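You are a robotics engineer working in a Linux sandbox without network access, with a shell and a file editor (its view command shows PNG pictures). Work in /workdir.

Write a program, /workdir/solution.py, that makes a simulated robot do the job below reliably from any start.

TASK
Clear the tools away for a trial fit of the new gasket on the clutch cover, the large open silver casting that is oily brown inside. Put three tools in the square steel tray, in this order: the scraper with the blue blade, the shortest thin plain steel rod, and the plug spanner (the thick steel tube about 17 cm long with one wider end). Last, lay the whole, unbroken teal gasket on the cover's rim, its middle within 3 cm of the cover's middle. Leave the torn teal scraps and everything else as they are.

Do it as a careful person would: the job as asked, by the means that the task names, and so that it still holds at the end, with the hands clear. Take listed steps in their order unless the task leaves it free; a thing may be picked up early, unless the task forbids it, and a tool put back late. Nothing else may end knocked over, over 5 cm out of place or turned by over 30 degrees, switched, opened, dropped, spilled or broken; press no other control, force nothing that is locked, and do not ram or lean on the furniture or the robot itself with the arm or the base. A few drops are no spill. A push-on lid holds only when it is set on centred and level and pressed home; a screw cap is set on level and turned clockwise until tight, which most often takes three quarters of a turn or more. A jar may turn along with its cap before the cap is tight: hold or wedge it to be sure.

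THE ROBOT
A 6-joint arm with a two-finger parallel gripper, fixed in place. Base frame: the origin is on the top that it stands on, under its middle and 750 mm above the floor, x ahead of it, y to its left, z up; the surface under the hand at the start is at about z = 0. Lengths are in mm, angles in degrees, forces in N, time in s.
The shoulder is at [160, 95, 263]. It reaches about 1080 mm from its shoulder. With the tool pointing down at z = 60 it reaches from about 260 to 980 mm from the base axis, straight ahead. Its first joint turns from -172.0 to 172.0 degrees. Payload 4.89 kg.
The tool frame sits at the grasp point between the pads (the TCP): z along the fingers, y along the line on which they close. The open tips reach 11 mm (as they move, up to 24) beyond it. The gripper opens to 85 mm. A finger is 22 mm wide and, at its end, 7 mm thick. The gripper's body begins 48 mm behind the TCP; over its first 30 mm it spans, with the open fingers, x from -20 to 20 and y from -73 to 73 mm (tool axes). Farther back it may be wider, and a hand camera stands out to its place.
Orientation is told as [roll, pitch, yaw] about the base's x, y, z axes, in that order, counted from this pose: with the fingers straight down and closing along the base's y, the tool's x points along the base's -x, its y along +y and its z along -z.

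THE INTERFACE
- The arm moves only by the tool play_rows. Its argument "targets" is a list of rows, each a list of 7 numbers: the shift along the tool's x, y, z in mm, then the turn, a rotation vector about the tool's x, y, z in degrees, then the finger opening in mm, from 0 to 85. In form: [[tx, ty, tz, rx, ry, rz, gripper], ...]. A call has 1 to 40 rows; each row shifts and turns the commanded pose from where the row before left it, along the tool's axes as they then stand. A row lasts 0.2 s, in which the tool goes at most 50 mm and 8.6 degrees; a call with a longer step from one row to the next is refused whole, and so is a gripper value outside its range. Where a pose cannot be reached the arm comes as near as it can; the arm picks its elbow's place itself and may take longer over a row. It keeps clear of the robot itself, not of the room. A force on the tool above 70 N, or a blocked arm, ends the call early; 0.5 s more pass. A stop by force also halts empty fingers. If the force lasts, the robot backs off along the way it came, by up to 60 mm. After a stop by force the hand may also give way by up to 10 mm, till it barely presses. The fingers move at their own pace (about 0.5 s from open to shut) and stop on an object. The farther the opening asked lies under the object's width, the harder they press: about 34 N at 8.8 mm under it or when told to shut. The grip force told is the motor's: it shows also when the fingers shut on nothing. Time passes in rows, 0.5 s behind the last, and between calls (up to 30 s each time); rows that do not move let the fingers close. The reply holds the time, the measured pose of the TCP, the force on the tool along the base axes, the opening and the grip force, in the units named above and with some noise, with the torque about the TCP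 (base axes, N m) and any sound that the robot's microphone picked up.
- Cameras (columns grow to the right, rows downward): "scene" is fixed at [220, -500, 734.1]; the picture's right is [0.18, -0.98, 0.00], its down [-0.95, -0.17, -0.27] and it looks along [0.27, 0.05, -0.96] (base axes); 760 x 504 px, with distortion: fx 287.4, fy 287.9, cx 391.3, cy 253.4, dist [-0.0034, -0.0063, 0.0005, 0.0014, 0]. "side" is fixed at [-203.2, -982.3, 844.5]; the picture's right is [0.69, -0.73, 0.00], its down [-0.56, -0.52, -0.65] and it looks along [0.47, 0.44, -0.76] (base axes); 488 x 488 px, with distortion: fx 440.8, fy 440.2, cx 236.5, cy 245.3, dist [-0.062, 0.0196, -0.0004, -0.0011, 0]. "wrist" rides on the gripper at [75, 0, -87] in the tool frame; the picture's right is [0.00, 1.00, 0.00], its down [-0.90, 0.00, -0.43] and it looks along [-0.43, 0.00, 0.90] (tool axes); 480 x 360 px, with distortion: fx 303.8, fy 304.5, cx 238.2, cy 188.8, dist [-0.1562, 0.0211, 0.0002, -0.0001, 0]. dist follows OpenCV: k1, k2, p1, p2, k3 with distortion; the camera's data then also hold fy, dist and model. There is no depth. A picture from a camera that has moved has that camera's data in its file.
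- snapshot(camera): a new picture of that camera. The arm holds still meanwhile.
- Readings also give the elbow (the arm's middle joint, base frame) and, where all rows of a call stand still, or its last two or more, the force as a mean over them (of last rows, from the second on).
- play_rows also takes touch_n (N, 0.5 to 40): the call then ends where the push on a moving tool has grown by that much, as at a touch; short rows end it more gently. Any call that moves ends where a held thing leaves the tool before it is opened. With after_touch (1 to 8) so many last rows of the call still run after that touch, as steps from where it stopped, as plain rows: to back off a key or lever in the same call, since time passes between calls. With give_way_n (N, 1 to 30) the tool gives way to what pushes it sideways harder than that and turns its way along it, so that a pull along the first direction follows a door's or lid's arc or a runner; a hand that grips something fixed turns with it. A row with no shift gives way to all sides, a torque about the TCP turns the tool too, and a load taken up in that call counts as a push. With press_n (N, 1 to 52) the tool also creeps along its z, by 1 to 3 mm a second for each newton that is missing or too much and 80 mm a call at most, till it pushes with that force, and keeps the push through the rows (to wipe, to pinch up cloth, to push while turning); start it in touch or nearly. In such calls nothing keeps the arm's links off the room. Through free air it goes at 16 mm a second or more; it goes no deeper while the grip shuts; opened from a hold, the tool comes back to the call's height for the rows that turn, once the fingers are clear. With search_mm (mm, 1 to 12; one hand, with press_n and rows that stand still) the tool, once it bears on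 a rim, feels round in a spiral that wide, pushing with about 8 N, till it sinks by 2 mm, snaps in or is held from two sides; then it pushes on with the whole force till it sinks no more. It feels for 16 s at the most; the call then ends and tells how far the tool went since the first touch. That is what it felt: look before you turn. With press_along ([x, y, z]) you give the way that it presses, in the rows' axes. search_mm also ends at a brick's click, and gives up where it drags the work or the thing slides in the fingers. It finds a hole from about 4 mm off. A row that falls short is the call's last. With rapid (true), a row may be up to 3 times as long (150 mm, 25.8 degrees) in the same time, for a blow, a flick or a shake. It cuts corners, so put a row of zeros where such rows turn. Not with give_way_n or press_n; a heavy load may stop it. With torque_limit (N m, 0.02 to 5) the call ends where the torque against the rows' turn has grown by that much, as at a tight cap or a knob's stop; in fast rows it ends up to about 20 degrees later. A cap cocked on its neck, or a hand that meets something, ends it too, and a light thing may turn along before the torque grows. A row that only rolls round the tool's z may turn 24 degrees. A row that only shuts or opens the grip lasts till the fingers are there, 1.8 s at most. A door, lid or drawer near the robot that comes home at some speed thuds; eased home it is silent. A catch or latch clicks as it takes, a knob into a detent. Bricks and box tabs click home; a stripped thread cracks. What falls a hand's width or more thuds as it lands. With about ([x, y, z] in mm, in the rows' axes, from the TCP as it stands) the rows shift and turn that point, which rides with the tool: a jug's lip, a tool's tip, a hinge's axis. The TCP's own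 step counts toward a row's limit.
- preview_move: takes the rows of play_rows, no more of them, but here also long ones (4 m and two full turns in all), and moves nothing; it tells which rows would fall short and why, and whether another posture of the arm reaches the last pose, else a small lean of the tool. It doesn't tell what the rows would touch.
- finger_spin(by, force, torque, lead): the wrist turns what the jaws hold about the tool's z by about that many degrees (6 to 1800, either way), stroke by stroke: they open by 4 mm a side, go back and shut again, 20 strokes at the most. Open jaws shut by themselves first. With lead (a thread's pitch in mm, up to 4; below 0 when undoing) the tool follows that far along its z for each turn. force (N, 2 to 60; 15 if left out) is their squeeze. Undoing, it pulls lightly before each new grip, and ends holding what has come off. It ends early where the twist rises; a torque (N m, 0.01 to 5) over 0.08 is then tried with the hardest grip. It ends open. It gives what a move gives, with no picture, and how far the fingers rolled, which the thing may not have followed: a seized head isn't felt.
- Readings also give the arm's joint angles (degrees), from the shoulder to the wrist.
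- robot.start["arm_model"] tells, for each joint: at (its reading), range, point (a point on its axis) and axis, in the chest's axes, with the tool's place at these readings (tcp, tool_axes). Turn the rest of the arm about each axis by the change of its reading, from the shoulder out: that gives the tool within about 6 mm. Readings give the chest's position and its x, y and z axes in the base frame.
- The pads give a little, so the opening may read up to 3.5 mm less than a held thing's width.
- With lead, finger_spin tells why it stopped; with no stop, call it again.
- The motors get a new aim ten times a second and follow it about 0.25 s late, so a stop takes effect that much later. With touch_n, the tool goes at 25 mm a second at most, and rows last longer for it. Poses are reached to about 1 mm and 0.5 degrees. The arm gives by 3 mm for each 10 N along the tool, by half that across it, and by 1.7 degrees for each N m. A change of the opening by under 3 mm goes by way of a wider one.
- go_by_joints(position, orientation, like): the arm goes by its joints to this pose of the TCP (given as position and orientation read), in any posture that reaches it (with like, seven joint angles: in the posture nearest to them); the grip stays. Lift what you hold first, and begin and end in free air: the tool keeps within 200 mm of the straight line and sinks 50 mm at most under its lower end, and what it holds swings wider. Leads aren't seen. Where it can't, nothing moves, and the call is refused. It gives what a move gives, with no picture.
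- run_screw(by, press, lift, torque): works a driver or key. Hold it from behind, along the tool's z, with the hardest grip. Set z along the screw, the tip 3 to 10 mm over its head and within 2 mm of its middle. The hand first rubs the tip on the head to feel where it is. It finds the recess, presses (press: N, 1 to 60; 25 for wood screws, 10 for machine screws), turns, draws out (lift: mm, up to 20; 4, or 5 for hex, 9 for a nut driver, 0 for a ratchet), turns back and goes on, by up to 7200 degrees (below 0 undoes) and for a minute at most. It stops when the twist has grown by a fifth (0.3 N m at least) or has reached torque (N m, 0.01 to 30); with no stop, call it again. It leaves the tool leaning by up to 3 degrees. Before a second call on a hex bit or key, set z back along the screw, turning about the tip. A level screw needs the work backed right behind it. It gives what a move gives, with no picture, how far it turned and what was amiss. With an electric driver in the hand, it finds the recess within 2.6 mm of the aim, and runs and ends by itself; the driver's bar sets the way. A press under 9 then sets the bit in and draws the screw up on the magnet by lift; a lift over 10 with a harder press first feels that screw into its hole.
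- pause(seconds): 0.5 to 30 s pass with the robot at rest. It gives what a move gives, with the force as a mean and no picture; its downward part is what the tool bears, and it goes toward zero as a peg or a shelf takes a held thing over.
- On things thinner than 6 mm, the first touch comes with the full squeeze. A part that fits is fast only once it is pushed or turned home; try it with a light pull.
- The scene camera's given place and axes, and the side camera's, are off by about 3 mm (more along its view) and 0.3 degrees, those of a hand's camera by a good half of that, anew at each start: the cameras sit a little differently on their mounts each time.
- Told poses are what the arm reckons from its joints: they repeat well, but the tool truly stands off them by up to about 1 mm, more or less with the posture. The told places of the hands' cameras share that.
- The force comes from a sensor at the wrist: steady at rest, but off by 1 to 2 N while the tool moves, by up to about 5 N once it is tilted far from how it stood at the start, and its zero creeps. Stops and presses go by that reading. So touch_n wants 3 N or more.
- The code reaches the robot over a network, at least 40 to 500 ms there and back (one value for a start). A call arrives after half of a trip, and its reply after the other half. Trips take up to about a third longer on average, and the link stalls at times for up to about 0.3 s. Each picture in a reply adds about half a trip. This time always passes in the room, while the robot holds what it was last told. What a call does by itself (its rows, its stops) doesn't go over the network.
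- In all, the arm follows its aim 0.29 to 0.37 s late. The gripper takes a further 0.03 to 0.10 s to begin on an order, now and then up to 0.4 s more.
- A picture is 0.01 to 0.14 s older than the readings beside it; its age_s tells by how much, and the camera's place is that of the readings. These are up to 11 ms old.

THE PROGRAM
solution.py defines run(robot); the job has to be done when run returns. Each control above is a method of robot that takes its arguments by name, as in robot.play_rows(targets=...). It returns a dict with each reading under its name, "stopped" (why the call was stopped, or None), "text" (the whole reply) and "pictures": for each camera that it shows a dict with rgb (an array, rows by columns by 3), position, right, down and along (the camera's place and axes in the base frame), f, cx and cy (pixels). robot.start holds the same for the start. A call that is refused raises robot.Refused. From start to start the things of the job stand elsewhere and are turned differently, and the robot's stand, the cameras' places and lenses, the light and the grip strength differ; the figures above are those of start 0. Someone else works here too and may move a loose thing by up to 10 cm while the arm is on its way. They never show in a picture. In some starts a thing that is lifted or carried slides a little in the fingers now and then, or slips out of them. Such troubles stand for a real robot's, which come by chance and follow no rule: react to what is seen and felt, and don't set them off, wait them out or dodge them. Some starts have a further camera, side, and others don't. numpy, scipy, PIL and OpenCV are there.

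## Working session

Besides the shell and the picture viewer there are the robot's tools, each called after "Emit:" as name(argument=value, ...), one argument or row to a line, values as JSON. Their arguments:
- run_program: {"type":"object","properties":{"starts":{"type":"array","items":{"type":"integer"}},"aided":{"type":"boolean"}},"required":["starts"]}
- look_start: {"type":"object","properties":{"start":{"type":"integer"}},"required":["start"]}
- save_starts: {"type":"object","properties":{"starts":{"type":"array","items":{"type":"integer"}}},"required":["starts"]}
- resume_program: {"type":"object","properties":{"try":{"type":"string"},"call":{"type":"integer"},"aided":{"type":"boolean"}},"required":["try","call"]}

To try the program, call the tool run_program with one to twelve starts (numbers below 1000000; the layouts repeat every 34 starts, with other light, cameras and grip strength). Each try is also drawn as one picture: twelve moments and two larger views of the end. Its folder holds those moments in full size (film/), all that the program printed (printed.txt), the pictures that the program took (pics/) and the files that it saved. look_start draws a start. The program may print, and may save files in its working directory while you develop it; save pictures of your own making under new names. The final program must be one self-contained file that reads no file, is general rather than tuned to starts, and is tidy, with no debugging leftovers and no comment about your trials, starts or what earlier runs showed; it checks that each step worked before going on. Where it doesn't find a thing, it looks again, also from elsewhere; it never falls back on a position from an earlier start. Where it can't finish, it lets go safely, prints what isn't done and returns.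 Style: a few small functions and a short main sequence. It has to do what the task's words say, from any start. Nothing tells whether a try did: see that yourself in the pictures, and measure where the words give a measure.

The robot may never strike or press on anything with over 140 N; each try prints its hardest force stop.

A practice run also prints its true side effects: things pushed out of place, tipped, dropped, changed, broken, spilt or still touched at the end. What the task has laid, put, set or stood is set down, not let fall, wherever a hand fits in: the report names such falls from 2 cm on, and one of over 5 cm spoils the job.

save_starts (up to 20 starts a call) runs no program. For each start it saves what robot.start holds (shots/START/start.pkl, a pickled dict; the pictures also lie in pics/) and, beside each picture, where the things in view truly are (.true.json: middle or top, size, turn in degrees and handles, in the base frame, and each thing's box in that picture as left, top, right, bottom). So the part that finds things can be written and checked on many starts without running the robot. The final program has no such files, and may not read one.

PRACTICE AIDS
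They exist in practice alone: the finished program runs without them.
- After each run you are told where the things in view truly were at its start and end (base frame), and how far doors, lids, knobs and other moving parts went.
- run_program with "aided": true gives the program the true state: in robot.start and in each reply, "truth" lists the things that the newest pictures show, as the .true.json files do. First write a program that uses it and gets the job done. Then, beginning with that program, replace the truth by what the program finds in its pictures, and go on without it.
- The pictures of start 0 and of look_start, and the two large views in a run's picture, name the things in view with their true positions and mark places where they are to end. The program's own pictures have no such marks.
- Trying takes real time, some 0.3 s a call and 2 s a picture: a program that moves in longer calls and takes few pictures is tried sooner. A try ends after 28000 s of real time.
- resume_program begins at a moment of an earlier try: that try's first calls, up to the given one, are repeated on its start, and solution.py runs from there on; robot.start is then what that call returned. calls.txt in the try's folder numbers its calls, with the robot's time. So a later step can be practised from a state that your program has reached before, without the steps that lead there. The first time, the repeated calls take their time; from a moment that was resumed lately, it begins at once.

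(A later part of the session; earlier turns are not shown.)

View /workdir/view/scene0.png

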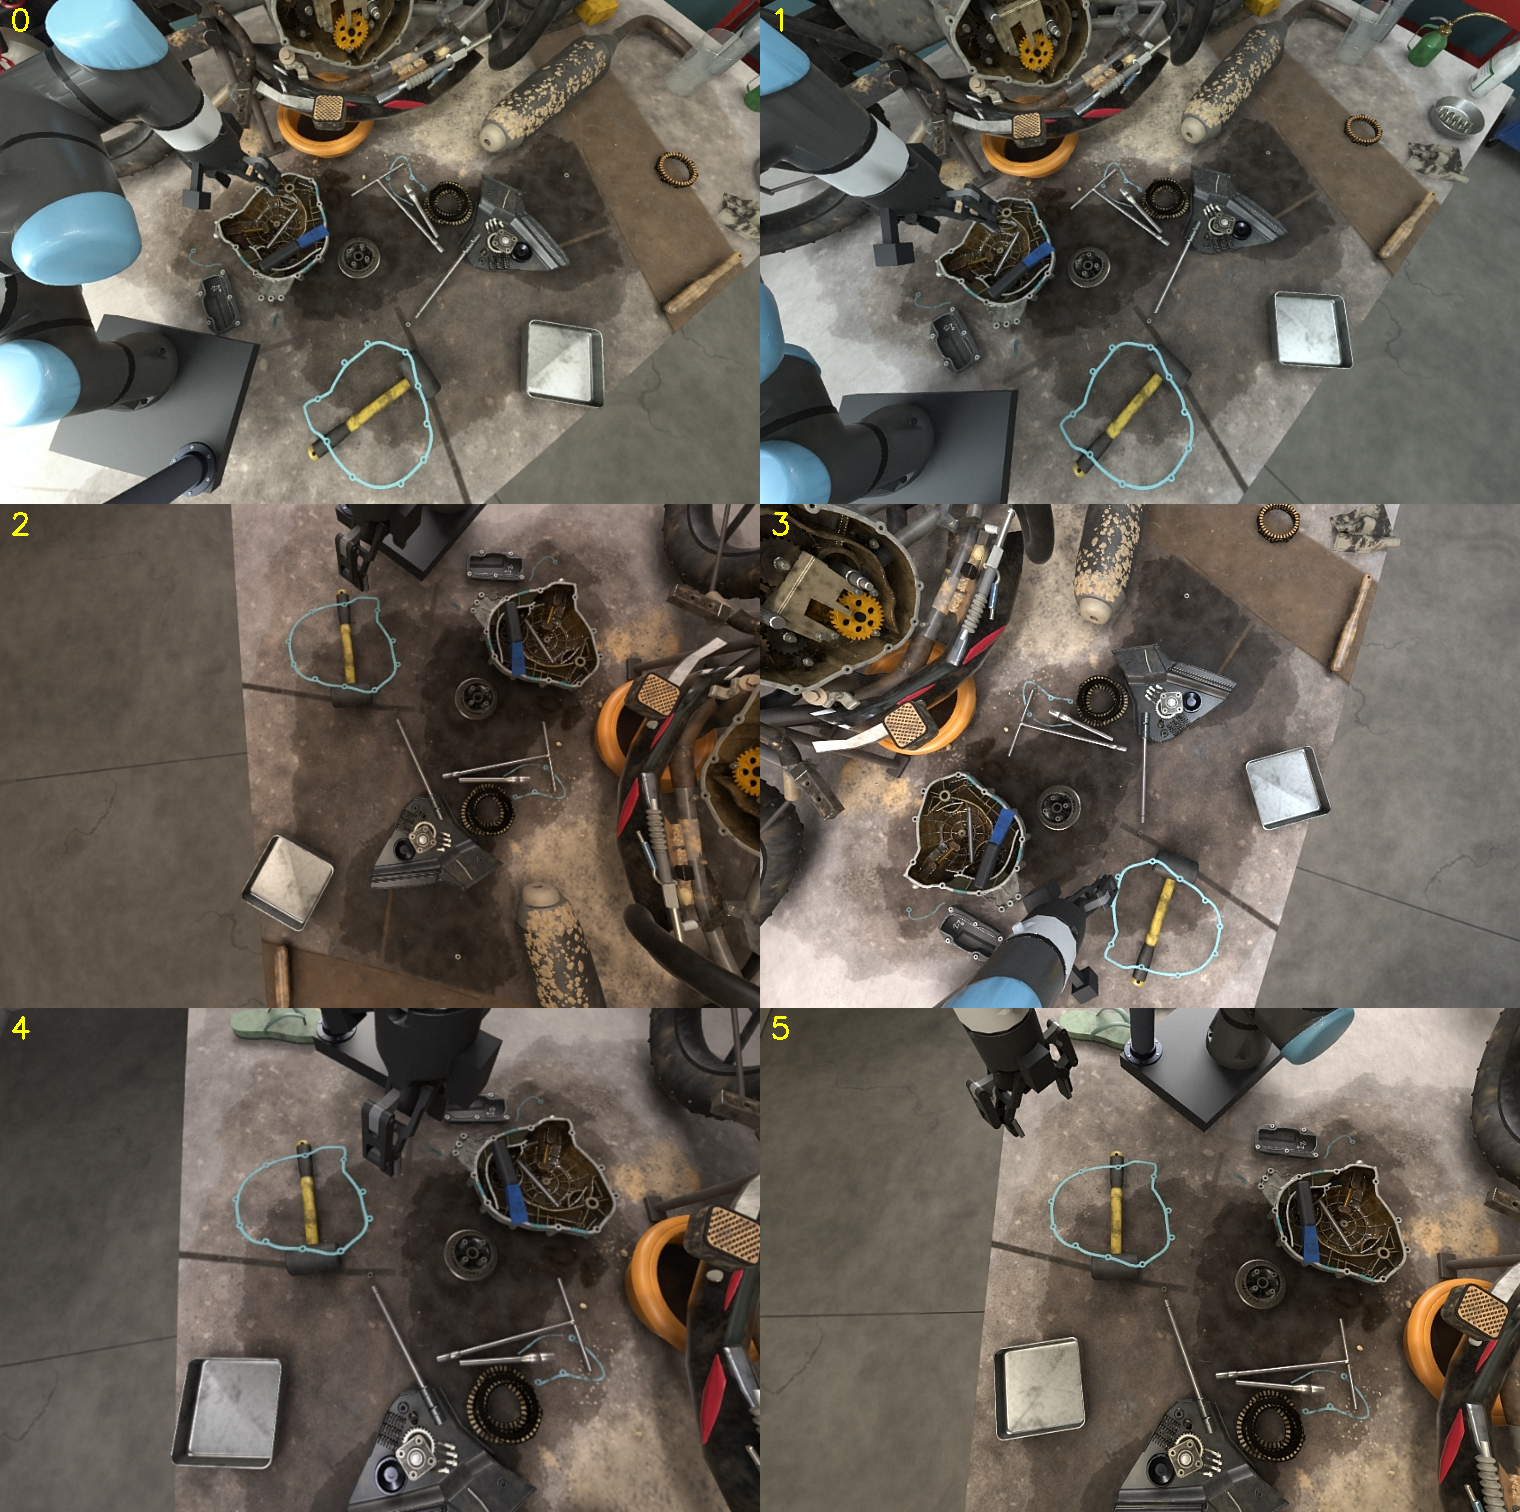

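```bash
cd /workdir; python3 -c "
import json,pickle,numpy as np
for s in range(34):
    T={}
    for c in ['scene','wrist','side']:
        try:
            for t in json.load(open(f'shots/{s}/pics/000_{c}.true.json'))['things']: T[t['name']]=t
        except Exception as e: pass
    d=pickle.load(open(f'shots/{s}/start.pkl','rb'))
    c=np.array(T['clutch cover']['centre'])
    out=f'{s:2d} {len(d[\"pictures\"])} cov {c[:2]} {T[\"clutch cover\"][\"yaw\"]}'
    for n in ['blue plastic scraper','short steel bar','long plug spanner','new cover gasket','steel soaking tray']:
        t=T.get(n)
        if t is None: out+=' None'; continue
        out+=' | %s %d'%((np.array(t['centre'])-(c if n!='steel soaking tray' else 0)).astype(int)[:2], t['yaw'])
    print(out, d['pictures']['scene']['position'], d['position'])
"
python3 -c "
import json
N={}
for s in range(34):
    for c in ['scene','wrist','side']:
        try:
            for t in json.load(open(f'/workdir/shots/{s}/pics/000_{c}.true.json'))['things']: N.setdefault(t['name'],[]).append((s,t))
        except Exception as e: pass
for n,v in N.items():
    s,t=v[0]; t=dict(t); t.pop('box',None); print(len(v),s,t)
"
```

```text
 0 3 cov [ 418. -182.] -45.0 | [-38 -47] -45 | [18 18] -49 | [ 143 -339] -45 | [-365 -311] -45 | [ 235 -895] 1 [ 220.  -500.   734.1] [431.7, -195.4, 268.9]
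 1 3 cov [ 454. -147.] -45.0 | [-39 -47] -45 | [17 18] -49 | [ 143 -339] -45 | [-366 -310] -45 | [ 257 -882] -96 [ 220.  -500.   734.1] [411.4, -215.8, 335.0]
 2 3 cov [ 454. -147.] -45.0 | [-39 -47] -45 | [17 18] -49 | [ 143 -339] -45 | [-366 -310] -45 | [ 350 -984] 10 [ 400.  -650.   734.1] [177.9, -395.7, 327.4]
 3 3 cov [ 454. -218.] -45.0 | [-38 -46] -45 | [17 18] -49 | [ 143 -338] -45 | [-366 -310] -45 | [ 232 -933] 79 [ 400.  -650.   734.1] [285.4, -460.5, 254.3]
 4 3 cov [ 454. -218.] -45.0 | [-38 -46] -45 | [17 18] -49 | [ 143 -338] -45 | [-366 -310] -45 | [ 237 -903] -146 [ 400.  -650.   574.1] [297.2, -456.3, 306.2]
 5 3 cov [ 489. -182.] -45.0 | [-38 -47] -45 | [18 18] -49 | [ 143 -339] -45 | [-365 -311] -45 | [ 284 -848] -38 [ 400.  -650.   734.1] [49.1, -514.7, 322.5]
 6 3 cov [ 454. -218.] -45.0 | [-39 -47] -45 | [17 18] -49 | [ 143 -338] -45 | [-366 -310] -45 | [ 221 -935] 65 [ 400. -500.  734.] [164.4, -452.6, 294.0]
 7 3 cov [ 489. -182.] -45.0 | [-38 -47] -45 | [17 17] -49 | [ 143 -339] -45 | [-366 -311] -45 | [ 283 -847] 145 [ 400.  -650.   574.1] [220.8, -502.8, 290.2]
 8 3 cov [ 489. -182.] -45.0 | [-38 -47] -45 | [17 17] -49 | [ 143 -339] -45 | [-366 -311] -45 | [ 255 -817] -106 [  50.  -650.   734.1] [475.8, -354.3, 322.6]
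 9 3 cov [ 454. -147.] -45.0 | [-38 -47] -45 | [17 18] -49 | [ 143 -338] -45 | [-366 -310] -45 | [ 150 -781] -47 [ 220.  -650.   734.1] [457.9, -142.3, 330.5]
10 3 cov [ 454. -218.] -45.0 | [-38 -46] -45 | [17 18] -49 | [ 143 -338] -45 | [-366 -310] -45 | [ 345 -973] -8 [ 220. -500.  734.] [508.8, -235.4, 263.1]
11 3 cov [ 489. -182.] -45.0 | [-38 -47] -45 | [17 17] -49 | [ 143 -339] -45 | [-366 -311] -45 | [ 286 -866] 71 [ 400. -500.  734.] [372.2, -483.8, 283.6]
12 3 cov [ 454. -147.] -45.0 | [-38 -47] -45 | [17 18] -49 | [ 143 -338] -45 | [-366 -310] -45 | [ 237 -818] 84 [ 400.  -650.   734.1] [83.1, -452.6, 350.0]
13 3 cov [ 489. -182.] -45.0 | [-38 -47] -45 | [17 17] -49 | [ 143 -339] -45 | [-366 -311] -45 | [ 276 -867] -68 [ 400. -650.  734.] [507.5, -371.2, 283.7]
14 3 cov [ 454. -218.] -45.0 | [-38 -46] -45 | [17 18] -49 | [ 143 -338] -45 | [-366 -310] -45 | [ 335 -924] -42 [ 400.  -650.   734.1] [-15.6, -510.4, 326.9]
15 3 cov [ 454. -218.] -45.0 | [-38 -46] -45 | [17 18] -49 | [ 143 -338] -45 | [-366 -310] -45 | [ 271 -889] 48 [ 400. -650.  734.] [57.4, -529.6, 259.8]
16 3 cov [ 489. -182.] -45.0 | [-38 -47] -45 | [17 17] -49 | [ 143 -339] -45 | [-366 -311] -45 | [ 357 -969] 105 [ 400.  -500.   734.1] [138.3, -462.1, 348.6]
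17 3 cov [ 489. -182.] -45.0 | [-38 -47] -45 | [18 18] -49 | [ 143 -339] -45 | [-365 -311] -45 | [ 333 -880] 145 [  50. -500.  574.] [425.6, -456.1, 314.4]
18 3 cov [ 489. -182.] -45.0 | [-38 -47] -45 | [18 18] -49 | [ 143 -339] -45 | [-365 -311] -45 | [ 299 -947] -114 [ 220. -500.  734.] [516.5, -202.0, 296.6]
19 3 cov [ 489. -182.] -45.0 | [-38 -47] -45 | [18 18] -49 | [ 143 -339] -45 | [-365 -311] -45 | [ 313 -854] 46 [  50. -500.  574.] [338.5, -400.0, 321.5]
20 3 cov [ 489. -182.] -45.0 | [-38 -47] -45 | [17 17] -49 | [ 143 -339] -45 | [-366 -311] -45 | [ 280 -844] 85 [220.  500.  734.1] [581.8, -16.4, 263.0]
21 3 cov [ 489. -182.] -45.0 | [-38 -47] -45 | [18 18] -49 | [ 143 -339] -45 | [-365 -311] -45 | [ 156 -826] 39 [ 400.  -500.   734.1] [167.3, -618.0, 306.2]
22 3 cov [ 454. -147.] -45.0 | [-39 -47] -45 | [17 18] -49 | [ 143 -339] -45 | [-366 -310] -45 | [ 290 -839] 156 [ 400. -650.  734.] [233.8, -546.3, 351.7]
23 3 cov [ 454. -218.] -45.0 | [-39 -47] -45 | [17 18] -49 | [ 143 -338] -45 | [-366 -310] -45 | [  308 -1016] 16 [ 400. -650.  734.] [147.6, -415.0, 262.8]
24 3 cov [ 489. -182.] -45.0 | [-38 -47] -45 | [17 17] -49 | [ 143 -339] -45 | [-366 -311] -45 | [ 387 -946] -48 [ 400. -500.  574.] [217.5, -397.9, 266.7]
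25 3 cov [ 489. -182.] -45.0 | [-38 -47] -45 | [17 17] -49 | [ 143 -339] -45 | [-366 -311] -45 | [ 301 -894] 151 [ 400. -650.  574.] [225.9, -483.1, 337.6]
26 3 cov [ 489. -182.] -45.0 | [-38 -47] -45 | [17 17] -49 | [ 143 -339] -45 | [-366 -311] -45 | [ 287 -895] -51 [ 220. -500.  734.] [438.8, -236.6, 360.6]
27 3 cov [ 454. -218.] -45.0 | [-39 -47] -45 | [17 18] -49 | [ 143 -338] -45 | [-366 -310] -45 | [ 310 -980] -150 [ 400.  -650.   734.1] [467.9, -313.6, 335.1]
28 3 cov [ 489. -182.] -45.0 | [-38 -47] -45 | [18 18] -49 | [ 143 -339] -45 | [-365 -311] -45 | [ 390 -908] -48 [  50. -500.  574.] [362.8, -418.8, 358.0]
29 3 cov [ 489. -182.] -45.0 | [-38 -47] -45 | [18 18] -49 | [ 143 -339] -45 | [-365 -311] -45 | [ 316 -983] 126 [ 400. -500.  734.] [255.9, -578.5, 285.6]
30 3 cov [ 489. -182.] -45.0 | [-38 -47] -45 | [18 18] -49 | [ 143 -339] -45 | [-365 -311] -45 | [ 319 -911] -96 [ 400.  -650.   734.1] [19.2, -560.0, 254.0]
31 3 cov [ 454. -147.] -45.0 | [-39 -47] -45 | [17 18] -49 | [ 143 -339] -45 | [-366 -310] -45 | [ 362 -946] 173 [ 400.  -650.   734.1] [180.4, -518.0, 272.0]
32 3 cov [ 454. -147.] -45.0 | [-38 -47] -45 | [17 18] -49 | [ 143 -338] -45 | [-366 -310] -45 | [ 191 -860] -130 [  50.  -650.   734.1] [471.0, -54.2, 287.5]
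33 3 cov [ 489. -182.] -45.0 | [-38 -47] -45 | [18 18] -49 | [ 143 -339] -45 | [-365 -311] -45 | [ 362 -921] 10 [ 220.  -500.   734.1] [440.3, -178.2, 270.1]
102 0 {'name': 'blue plastic scraper', 'centre': [380.0, -229.0, 73.0], 'size': [178.0, 32.0, 22.0], 'yaw': -45.0, 'tilt': 0, 'foot_top_z': [62.0, 84.0]}
102 0 {'name': 'steel soaking tray', 'centre': [235.0, -895.0, 20.0], 'size': [170.0, 170.0, 40.0], 'yaw': 1.0, 'tilt': 0, 'foot_top_z': [0.0, 40.0]}
102 0 {'name': 'short steel bar', 'centre': [436.0, -164.0, 24.0], 'size': [122.0, 71.0, 10.0], 'yaw': -49.0, 'tilt': 2, 'foot_top_z': [17.0, 31.0]}
102 0 {'name': 'long plug spanner', 'centre': [561.0, -521.0, 10.0], 'size': [34.0, 175.0, 21.0], 'yaw': -45.0, 'tilt': 9, 'foot_top_z': [-6.0, 25.0]}
102 0 {'name': 'new cover gasket', 'centre': [53.0, -493.0, 43.0], 'size': [272.0, 281.0, 1.0], 'yaw': -45.0, 'tilt': 7, 'foot_top_z': [23.0, 62.0]}
102 0 {'name': 'clutch cover', 'centre': [418.0, -182.0, 31.0], 'size': [280.0, 305.0, 63.0], 'yaw': -45.0, 'tilt': 0, 'foot_top_z': [0.0, 63.0]}
48 0 {'name': 'folding footrest', 'centre': [569.0, -157.0, 303.0], 'handles': [[547.0, -163.0, 303.0]], 'moves': 'turns', 'axis': [-0.25, 0.97, 0.0], 'pivot': [611.0, -147.0, 304.0], 'now': -0.0, 'shut_open': [0.0, 80.0]}
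54 0 {'name': 'rear brake pedal', 'centre': [621.0, -282.0, 264.0], 'handles': [[615.0, -301.0, 278.0]], 'moves': 'turns', 'axis': [0.82, 0.57, 0.0], 'pivot': [660.0, -133.0, 260.0], 'now': -0.0, 'shut_open': [0.0, 11.0]}
33 0 {'name': 'clutch release lever', 'centre': [405.0, -50.0, 31.0], 'handles': [[420.0, 4.0, 35.0]], 'moves': 'turns', 'axis': [0.34, -0.94, -0.06], 'pivot': [387.0, -9.0, 34.0], 'now': -0.0, 'shut_open': [0.0, 35.0]}
78 0 {'name': 'clutch hub', 'centre': [401.0, -378.0, 16.0], 'size': [111.0, 111.0, 32.0], 'yaw': -45.0, 'tilt': 0, 'foot_top_z': [0.0, 32.0]}
42 0 {'name': 'dried mud crumb', 'centre': [662.0, -190.0, 4.0], 'size': [16.0, 10.0, 7.0], 'yaw': -45.0, 'tilt': 2, 'foot_top_z': [0.0, 7.0]}
66 0 {'name': 'gasket scrap', 'centre': [203.0, -207.0, 1.0], 'size': [28.0, 30.0, 1.0], 'yaw': -45.0, 'tilt': 0, 'foot_top_z': [0.0, 1.0]}
33 0 {'name': 'black breather cover', 'centre': [221.0, -64.0, 10.0], 'size': [97.0, 155.0, 20.0], 'yaw': -45.0, 'tilt': 0, 'foot_top_z': [0.0, 20.0]}
24 0 {'name': 'torn gasket strip', 'centre': [324.0, 29.0, 1.0], 'size': [65.0, 85.0, 1.0], 'yaw': -45.0, 'tilt': 0, 'foot_top_z': [0.0, 1.0]}
39 0 {'name': 'T-handle socket wrench', 'centre': [539.0, -478.0, 7.0], 'size': [179.0, 280.0, 25.0], 'yaw': -45.0, 'tilt': 2, 'foot_top_z': [-12.0, 26.0]}
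21 0 {'name': 'yellow oil pump gear', 'centre': [820.0, -300.0, 278.0], 'handles': [[817.0, -302.0, 242.0]], 'moves': 'turns', 'axis': [0.82, 0.57, 0.0], 'pivot': [820.0, -299.0, 278.0], 'now': 0.0, 'shut_open': [0.0, 360.0]}
18 1 {'name': 'thin gasket shred', 'centre': [636.0, -418.0, 1.0], 'size': [25.0, 94.0, 1.0], 'yaw': -45.0, 'tilt': 0, 'foot_top_z': [0.0, 1.0]}
66 2 {'name': 'rubber mallet', 'centre': [92.0, -445.0, 29.0], 'size': [319.0, 101.0, 58.0], 'yaw': -45.0, 'tilt': 0, 'foot_top_z': [0.0, 58.0], 'handles': [[21.0, -375.0, 15.0]]}
66 2 {'name': 'small nut', 'centre': [290.0, -497.0, 3.0], 'size': [12.0, 10.0, 5.0], 'yaw': -35.0, 'tilt': 0, 'foot_top_z': [0.0, 5.0]}
54 2 {'name': 'socket extension bar', 'centre': [418.0, -568.0, 13.0], 'size': [236.0, 87.0, 27.0], 'yaw': -45.0, 'tilt': 1, 'foot_top_z': [-2.0, 29.0]}
45 3 {'name': 'used clutch spring', 'centre': [507.0, -733.0, 20.0], 'size': [18.0, 18.0, 34.0], 'yaw': -45.0, 'tilt': 0, 'foot_top_z': [3.0, 37.0]}
15 3 {'name': 'steel socket', 'centre': [537.0, -704.0, 14.0], 'size': [23.0, 23.0, 28.0], 'yaw': -118.0, 'tilt': 90, 'foot_top_z': [0.0, 28.0]}
6 10 {'name': 'orange drain basin', 'centre': [813.0, -246.0, 43.0], 'size': [272.0, 272.0, 86.0], 'yaw': -45.0, 'tilt': 0, 'foot_top_z': [0.0, 86.0]}
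3 13 {'name': 'steel clutch plate', 'centre': [666.0, -587.0, 21.0], 'size': [107.0, 107.0, 2.0], 'yaw': 91.0, 'tilt': 0, 'foot_top_z': [20.0, 22.0]}
6 13 {'name': 'worn friction plate', 'centre': [672.0, -588.0, 19.0], 'size': [109.0, 109.0, 3.0], 'yaw': 74.0, 'tilt': 0, 'foot_top_z': [17.0, 20.0]}
6 20 {'name': 'rear wheel', 'centre': [625.0, 301.0, 322.0], 'handles': [[448.0, 518.0, 322.0]], 'moves': 'turns', 'axis': [0.82, 0.57, 0.0], 'pivot': [625.0, 301.0, 322.0], 'now': 0.0, 'shut_open': [0.0, 360.0]}
3 29 {'name': 'primary drive gear', 'centre': [573.0, -729.0, 11.0], 'size': [58.0, 57.0, 15.0], 'yaw': -45.0, 'tilt': 0, 'foot_top_z': [3.0, 18.0]}
```

```bash
cd /workdir; python3 -c "
import cv2,numpy as np
ims=[cv2.imread(f'shots/{s}/pics/000_wrist.png') for s in [0,1,2,3,5,6,8,9,10,13,14,20]]
print([i.shape for i in ims])
cv2.imwrite('view/w.png',np.vstack([np.hstack(ims[0:3]),np.hstack(ims[3:6]),np.hstack(ims[6:9]),np.hstack(ims[9:12])]))
ims=[cv2.imread(f'shots/{s}/pics/000_scene.png') for s in [8,17,20,24,28,32]]
cv2.imwrite('view/s.png',np.vstack([np.hstack(ims[0:2]),np.hstack(ims[2:4]),np.hstack(ims[4:6])]))
"
```

```text
[(360, 480, 3), (360, 480, 3), (360, 480, 3), (360, 480, 3), (360, 480, 3), (360, 480, 3), (360, 480, 3), (360, 480, 3), (360, 480, 3), (360, 480, 3), (360, 480, 3), (360, 480, 3)]
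```

View /workdir/view/w.png

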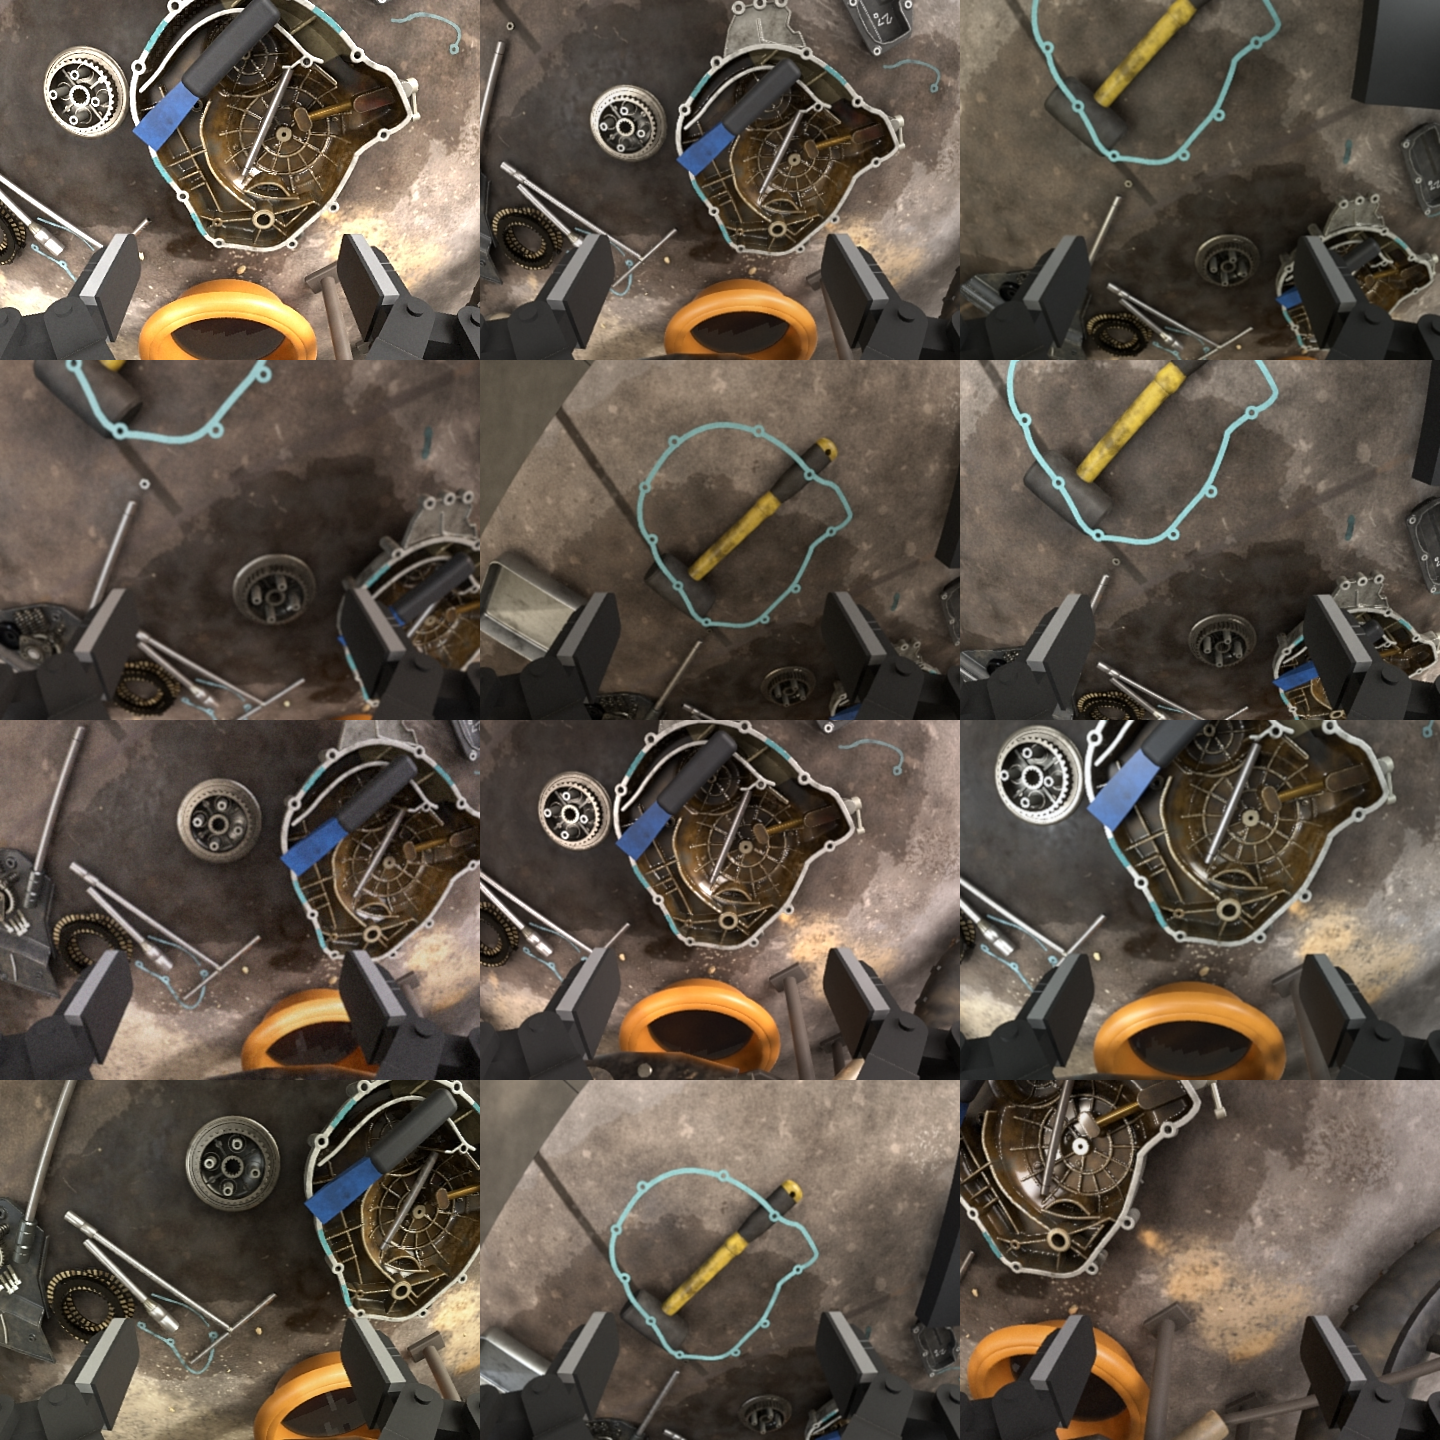

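View /workdir/view/s.png

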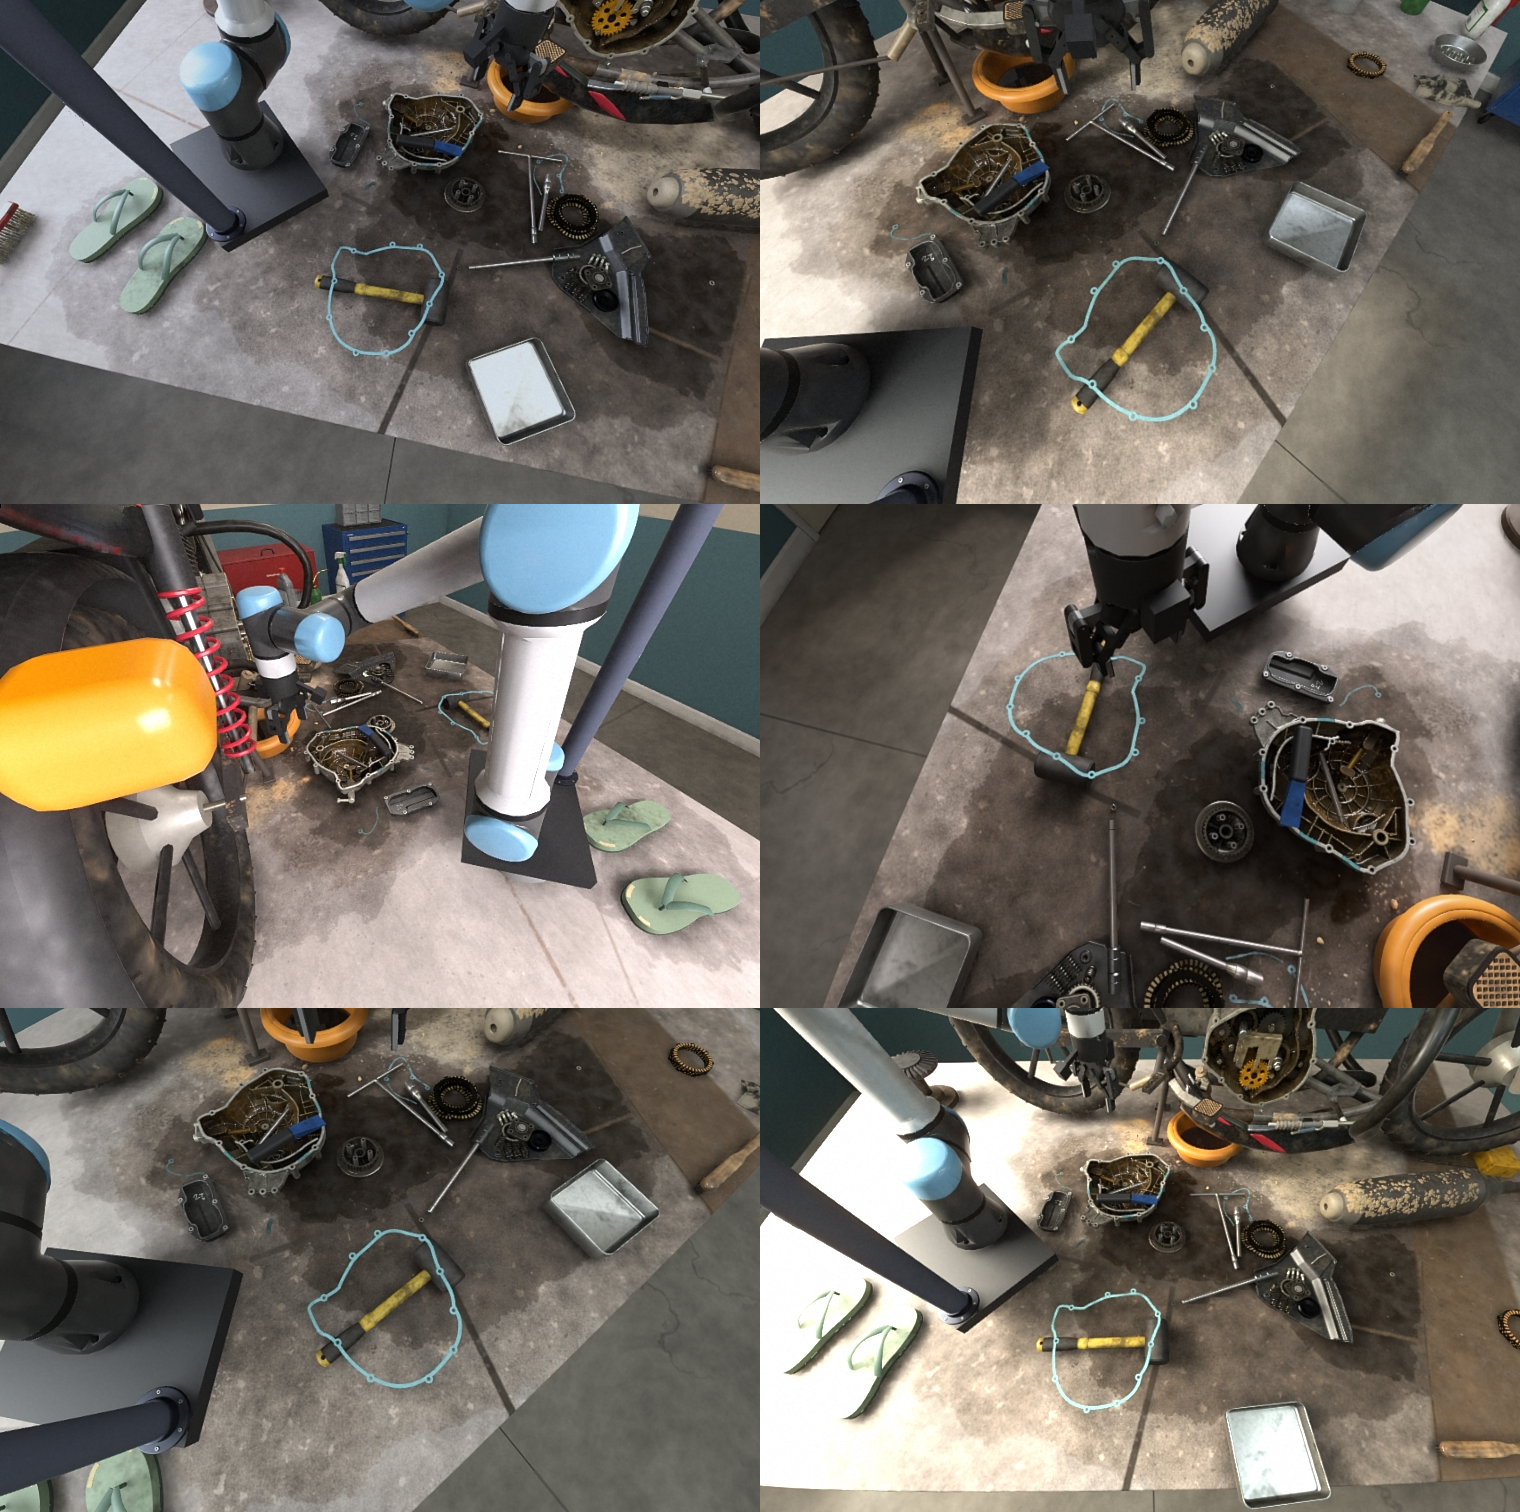

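```bash
cd /workdir; mkdir -p dev; cat > dev/base.py <<'EOF'
import numpy as np, cv2
from scipy.spatial.transform import Rotation as Rot
DOWN = np.diag([-1.0, 1.0, -1.0])

def frame(yaw=0.0, pitch=0.0, roll=0.0):
    """yaw about the base z, then pitch about tool y, roll about tool x"""
    return Rot.from_euler('z', yaw, degrees=True).as_matrix() @ DOWN @ Rot.from_euler('YX', [pitch, roll], degrees=True).as_matrix()

class Arm:
    def __init__(s, robot):
        s.robot = robot; s.note(robot.start); s.grip = min(85.0, robot.start['gripper_width'])
    def note(s, r):
        s.last = r
        s.p = np.array(r['position'], float)
        s.R = Rot.from_euler('xyz', r['orientation'], degrees=True).as_matrix() @ DOWN
        return r
    def rows(s, p, R, step=45.0, turn=8.0):
        rv = Rot.from_matrix(s.R.T @ R).as_rotvec()
        n = int(max(1, np.ceil(np.linalg.norm(p - s.p) / step), np.ceil(np.degrees(np.linalg.norm(rv)) / turn)))
        out = []
        for i in range(n):
            Ri = s.R @ Rot.from_rotvec(rv * i / n).as_matrix()
            out.append([*map(float, Ri.T @ (p - s.p) / n), *map(float, np.degrees(rv) / n), float(s.grip)])
        return out
    def move(s, p, R=None, step=45.0, turn=8.0, **kw):
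        rows = s.rows(np.array(p, float), s.R if R is None else R, step, turn)
        for i in range(0, len(rows), 40):
            r = s.note(s.robot.play_rows(targets=rows[i:i+40], **kw))
            if r['stopped']:
                print('stopped', r['stopped']); break
        return r
    def fingers(s, w, n=1):
        s.grip = w
        return s.note(s.robot.play_rows(targets=[[0,0,0,0,0,0,float(w)]]*n))
    def snap(s, cam='wrist'):
        return s.note(s.robot.snapshot(camera=cam))['pictures'][cam]
    def look(s, at, dist, yaw, pitch=0.0):
        R = frame(yaw, pitch)
        along = R @ np.array([-0.43, 0, 0.903]); 
        cam = np.array(at, float) - along * dist
        s.move(cam - R @ np.array([75., 0, -87]), R)
        return s.snap()
EOF
cat dev/base.py > solution.py; cat >> solution.py <<'EOF'

def run(robot):
    a = Arm(robot)
    T = {t['name']: np.array(t['centre']) for t in robot.start['truth']} if isinstance(robot.start['truth'], list) else None
    print(type(robot.start['truth']), str(robot.start['truth'])[:600])
    r = a.move([380,-200,260], frame(0))
    print(r['text'], list(r['pictures']))
    c = np.array([418,-182,63.])
    for yaw,pitch,d in [(0,0,300),(0,15,300),(-45,10,300),(-90,10,280),(45,0,280),(0,10,200)]:
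        a.look(c if d>200 else c+[15,15,-30], d+ (30 if d==200 else 0), yaw, pitch); print(a.p, a.last['joint angles'] if 'joint angles' in a.last else a.last.keys())
    a.look([380,-229,73], 200, -20, 0)
    a.move([380,-350,220], frame(-30))
    c = np.array([561,-521,10.])
    for yaw,pitch,d in [(-30,0,280),(-45,15,200),(-90,10,200),(0,0,200),(-135,10,200)]:
        a.look(c, d, yaw, pitch); print(a.p)
    a.move([380,-600,220], frame(-60))
    c = np.array([235,-895,20.])
    for yaw,pitch,d in [(-75,0,350),(-75,0,250),(-45,0,250),(-110,0,250)]:
        a.look(c, d, yaw, pitch); print(a.p)
    a.move([150,-600,250], frame(-75))
    c = np.array([53,-493,43.])
    for yaw,pitch,d in [(-90,0,350),(-90,20,350),(-45,10,350),(-135,10,350),(0,10,350)]:
        a.look(c, d, yaw, pitch); print(a.p)
    a.snap('scene'); a.snap('side')
EOF
```

```text
(no output)
```

Emit:
run_program(
  starts=[0],
  aided=true,
)

```text
start 0: the program crashed; ended at 3 s after 3 calls; force stops 0; side effects: none; picture: runs/003_start0/film.png
truly, at the start (base frame, mm): blue plastic scraper middle [380.0, -229.0, 73.0], turned -45.0 degrees; steel soaking tray middle [235.0, -895.0, 20.0], turned 1.0 degrees; short steel bar middle [436.0, -164.0, 24.0], turned -49.0 degrees; long plug spanner middle [561.0, -521.0, 10.0], turned -45.0 degrees; new cover gasket middle [53.0, -493.0, 43.0], turned -45.0 degrees; clutch cover middle [418.0, -182.0, 31.0], turned -45.0 degrees; folding footrest middle [569.0, -157.0, 303.0], turned to -0.0 degrees (shut 0.0, open 80.0); rear brake pedal middle [621.0, -282.0, 264.0], turned to -0.0 degrees (shut 0.0, open 11.0); clutch release lever middle [405.0, -50.0, 31.0], turned to -0.0 degrees (shut 0.0, open 35.0); clutch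 hub middle [401.0, -378.0, 16.0], turned -45.0 degrees; dried mud crumb middle [662.0, -190.0, 4.0], turned -45.0 degrees; gasket scrap middle [203.0, -207.0, 1.0], turned -45.0 degrees; black breather cover middle [221.0, -64.0, 10.0], turned -45.0 degrees; torn gasket strip middle [324.0, 29.0, 1.0], turned -45.0 degrees; T-handle socket wrench middle [539.0, -478.0, 7.0], turned -45.0 degrees; yellow oil pump gear middle [820.0, -300.0, 278.0], turned to 0.0 degrees (shut 0.0, open 360.0)
truly, at the end (base frame, mm): blue plastic scraper middle [380.0, -229.0, 73.0], turned -45.0 degrees; steel soaking tray middle [235.0, -895.0, 20.0], turned 1.0 degrees; short steel bar middle [436.0, -164.0, 24.0], turned -49.0 degrees; long plug spanner middle [561.0, -521.0, 10.0], turned -45.0 degrees; new cover gasket middle [53.0, -493.0, 43.0], turned -45.0 degrees; clutch cover middle [418.0, -182.0, 31.0], turned -45.0 degrees; folding footrest middle [569.0, -157.0, 303.0], turned to -0.0 degrees (shut 0.0, open 80.0); clutch release lever middle [405.0, -50.0, 31.0], turned to -0.0 degrees (shut 0.0, open 35.0); rear brake pedal middle [621.0, -282.0, 264.0], turned to -0.0 degrees (shut 0.0, open 11.0); gasket scrap middle [203.0, -207.0, 1.0], turned -45.0 degrees; black breather cover middle [221.0, -64.0, 10.0], turned -45.0 degrees; clutch hub middle [401.0, -378.0, 16.0], turned -45.0 degrees; torn gasket strip middle [324.0, 29.0, 1.0], turned -45.0 degrees; dried mud crumb middle [662.0, -190.0, 4.0], turned -45.0 degrees; dried mud crumb middle [638.0, -341.0, 3.0], turned 5.0 degrees; T-handle socket wrench middle [539.0, -478.0, 7.0], turned -45.0 degrees
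truly, parts that move: folding footrest turns from 0 (shut) to 80 (open) degrees: -0 at the start, -0 to -0 on the way, -0 at the end; rear brake pedal turns from 0 (shut) to 11 (open) degrees: -0 at the start, -0 to -0 on the way, -0 at the end; clutch release lever turns from 0 (shut) to 35 (open) degrees: -0 at the start, -0 to -0 on the way, -0 at the end; yellow oil pump gear turns from 0 (shut) to 360 (open) degrees: 0 at the start, 0 to 0 on the way, 0 at the end
<class 'list'> [{'name': 'blue plastic scraper', 'centre': [380.0, -229.0, 73.0], 'size': [178.0, 32.0, 22.0], 'yaw': -45.0, 'tilt': 0, 'foot_top_z': [62.0, 84.0]}, {'name': 'steel soaking tray', 'centre': [235.0, -895.0, 20.0], 'size': [170.0, 170.0, 40.0], 'yaw': 1.0, 'tilt': 0, 'foot_top_z': [0.0, 40.0]}, {'name': 'short steel bar', 'centre': [436.0, -164.0, 24.0], 'size': [122.0, 71.0, 10.0], 'yaw': -49.0, 'tilt': 2, 'foot_top_z': [17.0, 31.0]}, {'name': 'long plug spanner', 'centre': [561.0, -521.0, 10.0], 'size': [34.0, 175.0, 21.0], 'yaw': -45.0, 'tilt': 9, 'foot_top_z': [-6.0, 25.0]}, {'name': 'new c
t: 1.2
position: [380.3, -200.8, 260.4]
orientation: [0.1, -0.1, 0.1]
ft_force: [0.4, -0.3, 0.5]
torque: [0.06, 0.04, 0.01]
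gripper_width: 85.3
finger_force: 0.1
joint angles: [-52.9, -13.3, 0.0, 129.7, 116.4, 89.9, -53.0]
elbow: [7.0, 82.0, 676.9]
joints allow a turn about the tool's z of: [220.0, -120.0]
chest position: [-0.1, 0.2, 263.0]
chest axes: [[1.0, 0.0, 0.0], [0.0, 1.0, 0.0], [0.0, 0.0, 1.0]] []
Traceback (most recent call last):
  File "solution.py", line 52, in run
    a.look(c if d>200 else c+[15,15,-30], d+ (30 if d==200 else 0), yaw, pitch); print(a.p, a.last['joint angles'] if 'joint angles' in a.last else a.last.keys())
    ~~~~~~^^^^^^^^^^^^^^^^^^^^^^^^^^^^^^^^^^^^^^^^^^^^^^^^^^^^^^^^^^^^^^^^^^^^^
  File "solution.py", line 42, in look
    return s.snap()
           ~~~~~~^^
  File "solution.py", line 36, in snap
    return s.note(s.robot.snapshot(camera=cam))['pictures'][cam]
           ~~~~~~^^^^^^^^^^^^^^^^^^^^^^^^^^^^^^
  File "solution.py", line 14, in note
    s.p = np.array(r['position'], float)
                   ~^^^^^^^^^^^^
KeyError: 'position'
```

```bash
cd /workdir; sed -i "s/return s.note(s.robot.snapshot(camera=cam))\['pictures'\]\[cam\]/return s.robot.snapshot(camera=cam)['pictures'][cam]/" dev/base.py solution.py; sed -i "s/print(a.p, a.last\['joint angles'\].*$/print(a.p)/" solution.py
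```

```text
(no output)
```

Emit:
run_program(
  starts=[0],
  aided=true,
)

```text
start 0: the program ran to its end; ended at 65 s after 48 calls; force stops 0; side effects: none; picture: runs/004_start0/film.png
truly, at the start (base frame, mm): blue plastic scraper middle [380.0, -229.0, 73.0], turned -45.0 degrees; steel soaking tray middle [235.0, -895.0, 20.0], turned 1.0 degrees; short steel bar middle [436.0, -164.0, 24.0], turned -49.0 degrees; long plug spanner middle [561.0, -521.0, 10.0], turned -45.0 degrees; new cover gasket middle [53.0, -493.0, 43.0], turned -45.0 degrees; clutch cover middle [418.0, -182.0, 31.0], turned -45.0 degrees; folding footrest middle [569.0, -157.0, 303.0], turned to -0.0 degrees (shut 0.0, open 80.0); rear brake pedal middle [621.0, -282.0, 264.0], turned to -0.0 degrees (shut 0.0, open 11.0); clutch release lever middle [405.0, -50.0, 31.0], turned to -0.0 degrees (shut 0.0, open 35.0); clutch hub middle [401.0, -378.0, 16.0], turned -45.0 degrees; dried mud crumb middle [662.0, -190.0, 4.0], turned -45.0 degrees; gasket scrap middle [203.0, -207.0, 1.0], turned -45.0 degrees; black breather cover middle [221.0, -64.0, 10.0], turned -45.0 degrees; torn gasket strip middle [324.0, 29.0, 1.0], turned -45.0 degrees; T-handle socket wrench middle [539.0, -478.0, 7.0], turned -45.0 degrees; yellow oil pump gear middle [820.0, -300.0, 278.0], turned to 0.0 degrees (shut 0.0, open 360.0)
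truly, at the end (base frame, mm): blue plastic scraper middle [380.0, -229.0, 73.0], turned -45.0 degrees; steel soaking tray middle [235.0, -895.0, 20.0], turned 1.0 degrees; short steel bar middle [436.0, -164.0, 24.0], turned -49.0 degrees; long plug spanner middle [561.0, -521.0, 10.0], turned -45.0 degrees; new cover gasket middle [53.0, -493.0, 43.0], turned -45.0 degrees; clutch cover middle [418.0, -182.0, 31.0], turned -45.0 degrees; rubber mallet middle [57.0, -481.0, 29.0], turned -45.0 degrees; small nut middle [255.0, -533.0, 3.0], turned -35.0 degrees; gasket scrap middle [203.0, -207.0, 1.0], turned -45.0 degrees
truly, parts that move: folding footrest turns from 0 (shut) to 80 (open) degrees: -0 at the start, -0 to -0 on the way, -0 at the end; rear brake pedal turns from 0 (shut) to 11 (open) degrees: -0 at the start, -0 to -0 on the way, -0 at the end; clutch release lever turns from 0 (shut) to 35 (open) degrees: -0 at the start, -0 to -0 on the way, -0 at the end; yellow oil pump gear turns from 0 (shut) to 360 (open) degrees: 0 at the start, 0 to 0 on the way, 0 at the end
<class 'list'> [{'name': 'blue plastic scraper', 'centre': [380.0, -229.0, 73.0], 'size': [178.0, 32.0, 22.0], 'yaw': -45.0, 'tilt': 0, 'foot_top_z': [62.0, 84.0]}, {'name': 'steel soaking tray', 'centre': [235.0, -895.0, 20.0], 'size': [170.0, 170.0, 40.0], 'yaw': 1.0, 'tilt': 0, 'foot_top_z': [0.0, 40.0]}, {'name': 'short steel bar', 'centre': [436.0, -164.0, 24.0], 'size': [122.0, 71.0, 10.0], 'yaw': -49.0, 'tilt': 2, 'foot_top_z': [17.0, 31.0]}, {'name': 'long plug spanner', 'centre': [561.0, -521.0, 10.0], 'size': [34.0, 175.0, 21.0], 'yaw': -45.0, 'tilt': 9, 'foot_top_z': [-6.0, 25.0]}, {'name': 'new c
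t: 1.2
position: [380.0, -200.7, 259.5]
orientation: [0.1, -0.1, 0.1]
ft_force: [0.1, -0.3, 0.4]
torque: [0.05, 0.0, 0.0]
gripper_width: 85.3
finger_force: 0.1
joint angles: [-53.0, -13.3, 0.0, 129.8, 116.5, 89.9, -53.1]
elbow: [7.0, 82.0, 676.9]
joints allow a turn about the tool's z of: [220.0, -120.0]
chest position: [-0.1, 0.2, 263.0]
chest axes: [[1.0, 0.0, 0.0], [0.0, 1.0, 0.0], [0.0, 0.0, 1.0]] []
[ 364.  -181.4  247.5]
[ 413.1 -182.2  254.2]
[ 403.2 -167.1  253.5]
[ 418.2 -166.2  234.6]
[ 385.8 -213.9  229.1]
[ 430.8 -166.1  155.8]
[ 520.9 -498.3  175.5]
[ 571.1 -530.   102.8]
[ 560.9 -527.2  104.9]
[ 550.3 -520.8  103.2]
[ 556.6 -525.1  104.9]
[ 215.4 -822.6  249. ]
[ 226.9 -863.7  158.8]
[ 212.1 -871.8  158.5]
[ 246.2 -864.7  158.8]
[  57.2 -425.6  272.3]
[  52.9 -500.5  282.8]
[  28.7 -468.7  282.6]
[  76.9 -469.   281.3]
[  18.3 -492.9  281.9]
```

```bash
cd /workdir; ls runs/004_start0 runs/004_start0/pics runs/004_start0/film; head -20 runs/004_start0/calls.txt; cat > dev/mont.py <<'EOF'
import sys,cv2,numpy as np,glob
def mont(files,out,cols=3,scale=1.0):
    ims=[cv2.imread(f) if isinstance(f,str) else f for f in files]
    h=max(i.shape[0] for i in ims); w=max(i.shape[1] for i in ims)
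    res=[]
    for f,i in zip(files,ims):
        c=np.zeros((h,w,3),np.uint8); c[:i.shape[0],:i.shape[1]]=i if i.ndim==3 else i[...,None]
        c=cv2.resize(c,None,fx=scale,fy=scale,interpolation=cv2.INTER_CUBIC if scale>1 else cv2.INTER_AREA)
        if isinstance(f,str): cv2.putText(c,f.split('/')[-1][:-4],(3,14),0,0.45,(0,255,255),1)
        res.append(c)
    while len(res)%cols: res.append(np.zeros_like(res[0]))
    cv2.imwrite(out,np.vstack([np.hstack(res[i:i+cols]) for i in range(0,len(res),cols)]))
if __name__=='__main__':
    mont(sys.argv[4:],sys.argv[1],int(sys.argv[2]),float(sys.argv[3]))
EOF
f=(runs/004_start0/pics/*wrist.png); python3 dev/mont.py view/a.png 2 1.7 ${f[@]:1:6};  python3 dev/mont.py view/b.png 2 1.7 ${f[@]:7:6}; python3 dev/mont.py view/c.png 3 1.2 ${f[@]:13:9}
```

```text
runs/004_start0:
calls.txt
film
film.png
pics
printed.txt
solution.py

runs/004_start0/film:
00_0s.png
01_6s.png
02_13s.png
03_20s.png
04_26s.png
05_34s.png
06_40s.png
07_47s.png
08_53s.png
09_59s.png
10_65s.png
11_65s.png

runs/004_start0/pics:
000_scene.json
000_scene.png
000_side.json
000_side.png
000_wrist.json
000_wrist.png
003_wrist.json
003_wrist.png
005_wrist.json
005_wrist.png
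008_wrist.json
008_wrist.png
010_wrist.json
010_wrist.png
013_wrist.json
013_wrist.png
015_wrist.json
015_wrist.png
017_wrist.json
017_wrist.png
021_wrist.json
021_wrist.png
023_wrist.json
023_wrist.png
026_wrist.json
026_wrist.png
028_wrist.json
028_wrist.png
031_wrist.json
031_wrist.png
035_wrist.json
035_wrist.png
037_wrist.json
037_wrist.png
039_wrist.json
039_wrist.png
042_wrist.json
042_wrist.png
045_wrist.json
045_wrist.png
048_wrist.json
048_wrist.png
050_wrist.json
050_wrist.png
053_wrist.json
053_wrist.png
055_wrist.json
055_wrist.png
056_scene.json
056_scene.png
057_side.json
057_side.png
1 1.2 s play_rows
2 2.2 s play_rows
3 2.5 s snapshot
4 3.8 s play_rows
5 4.1 s snapshot
6 6.3 s play_rows
7 6.5 s snapshot
8 8.8 s play_rows
9 9.0 s snapshot
10 13.4 s play_rows
11 13.7 s snapshot
12 15.9 s play_rows
13 16.2 s snapshot
14 17.8 s play_rows
15 18.0 s snapshot
16 19.9 s play_rows
17 21.7 s play_rows
18 21.9 s snapshot
19 23.5 s play_rows
20 23.9 s snapshot
```

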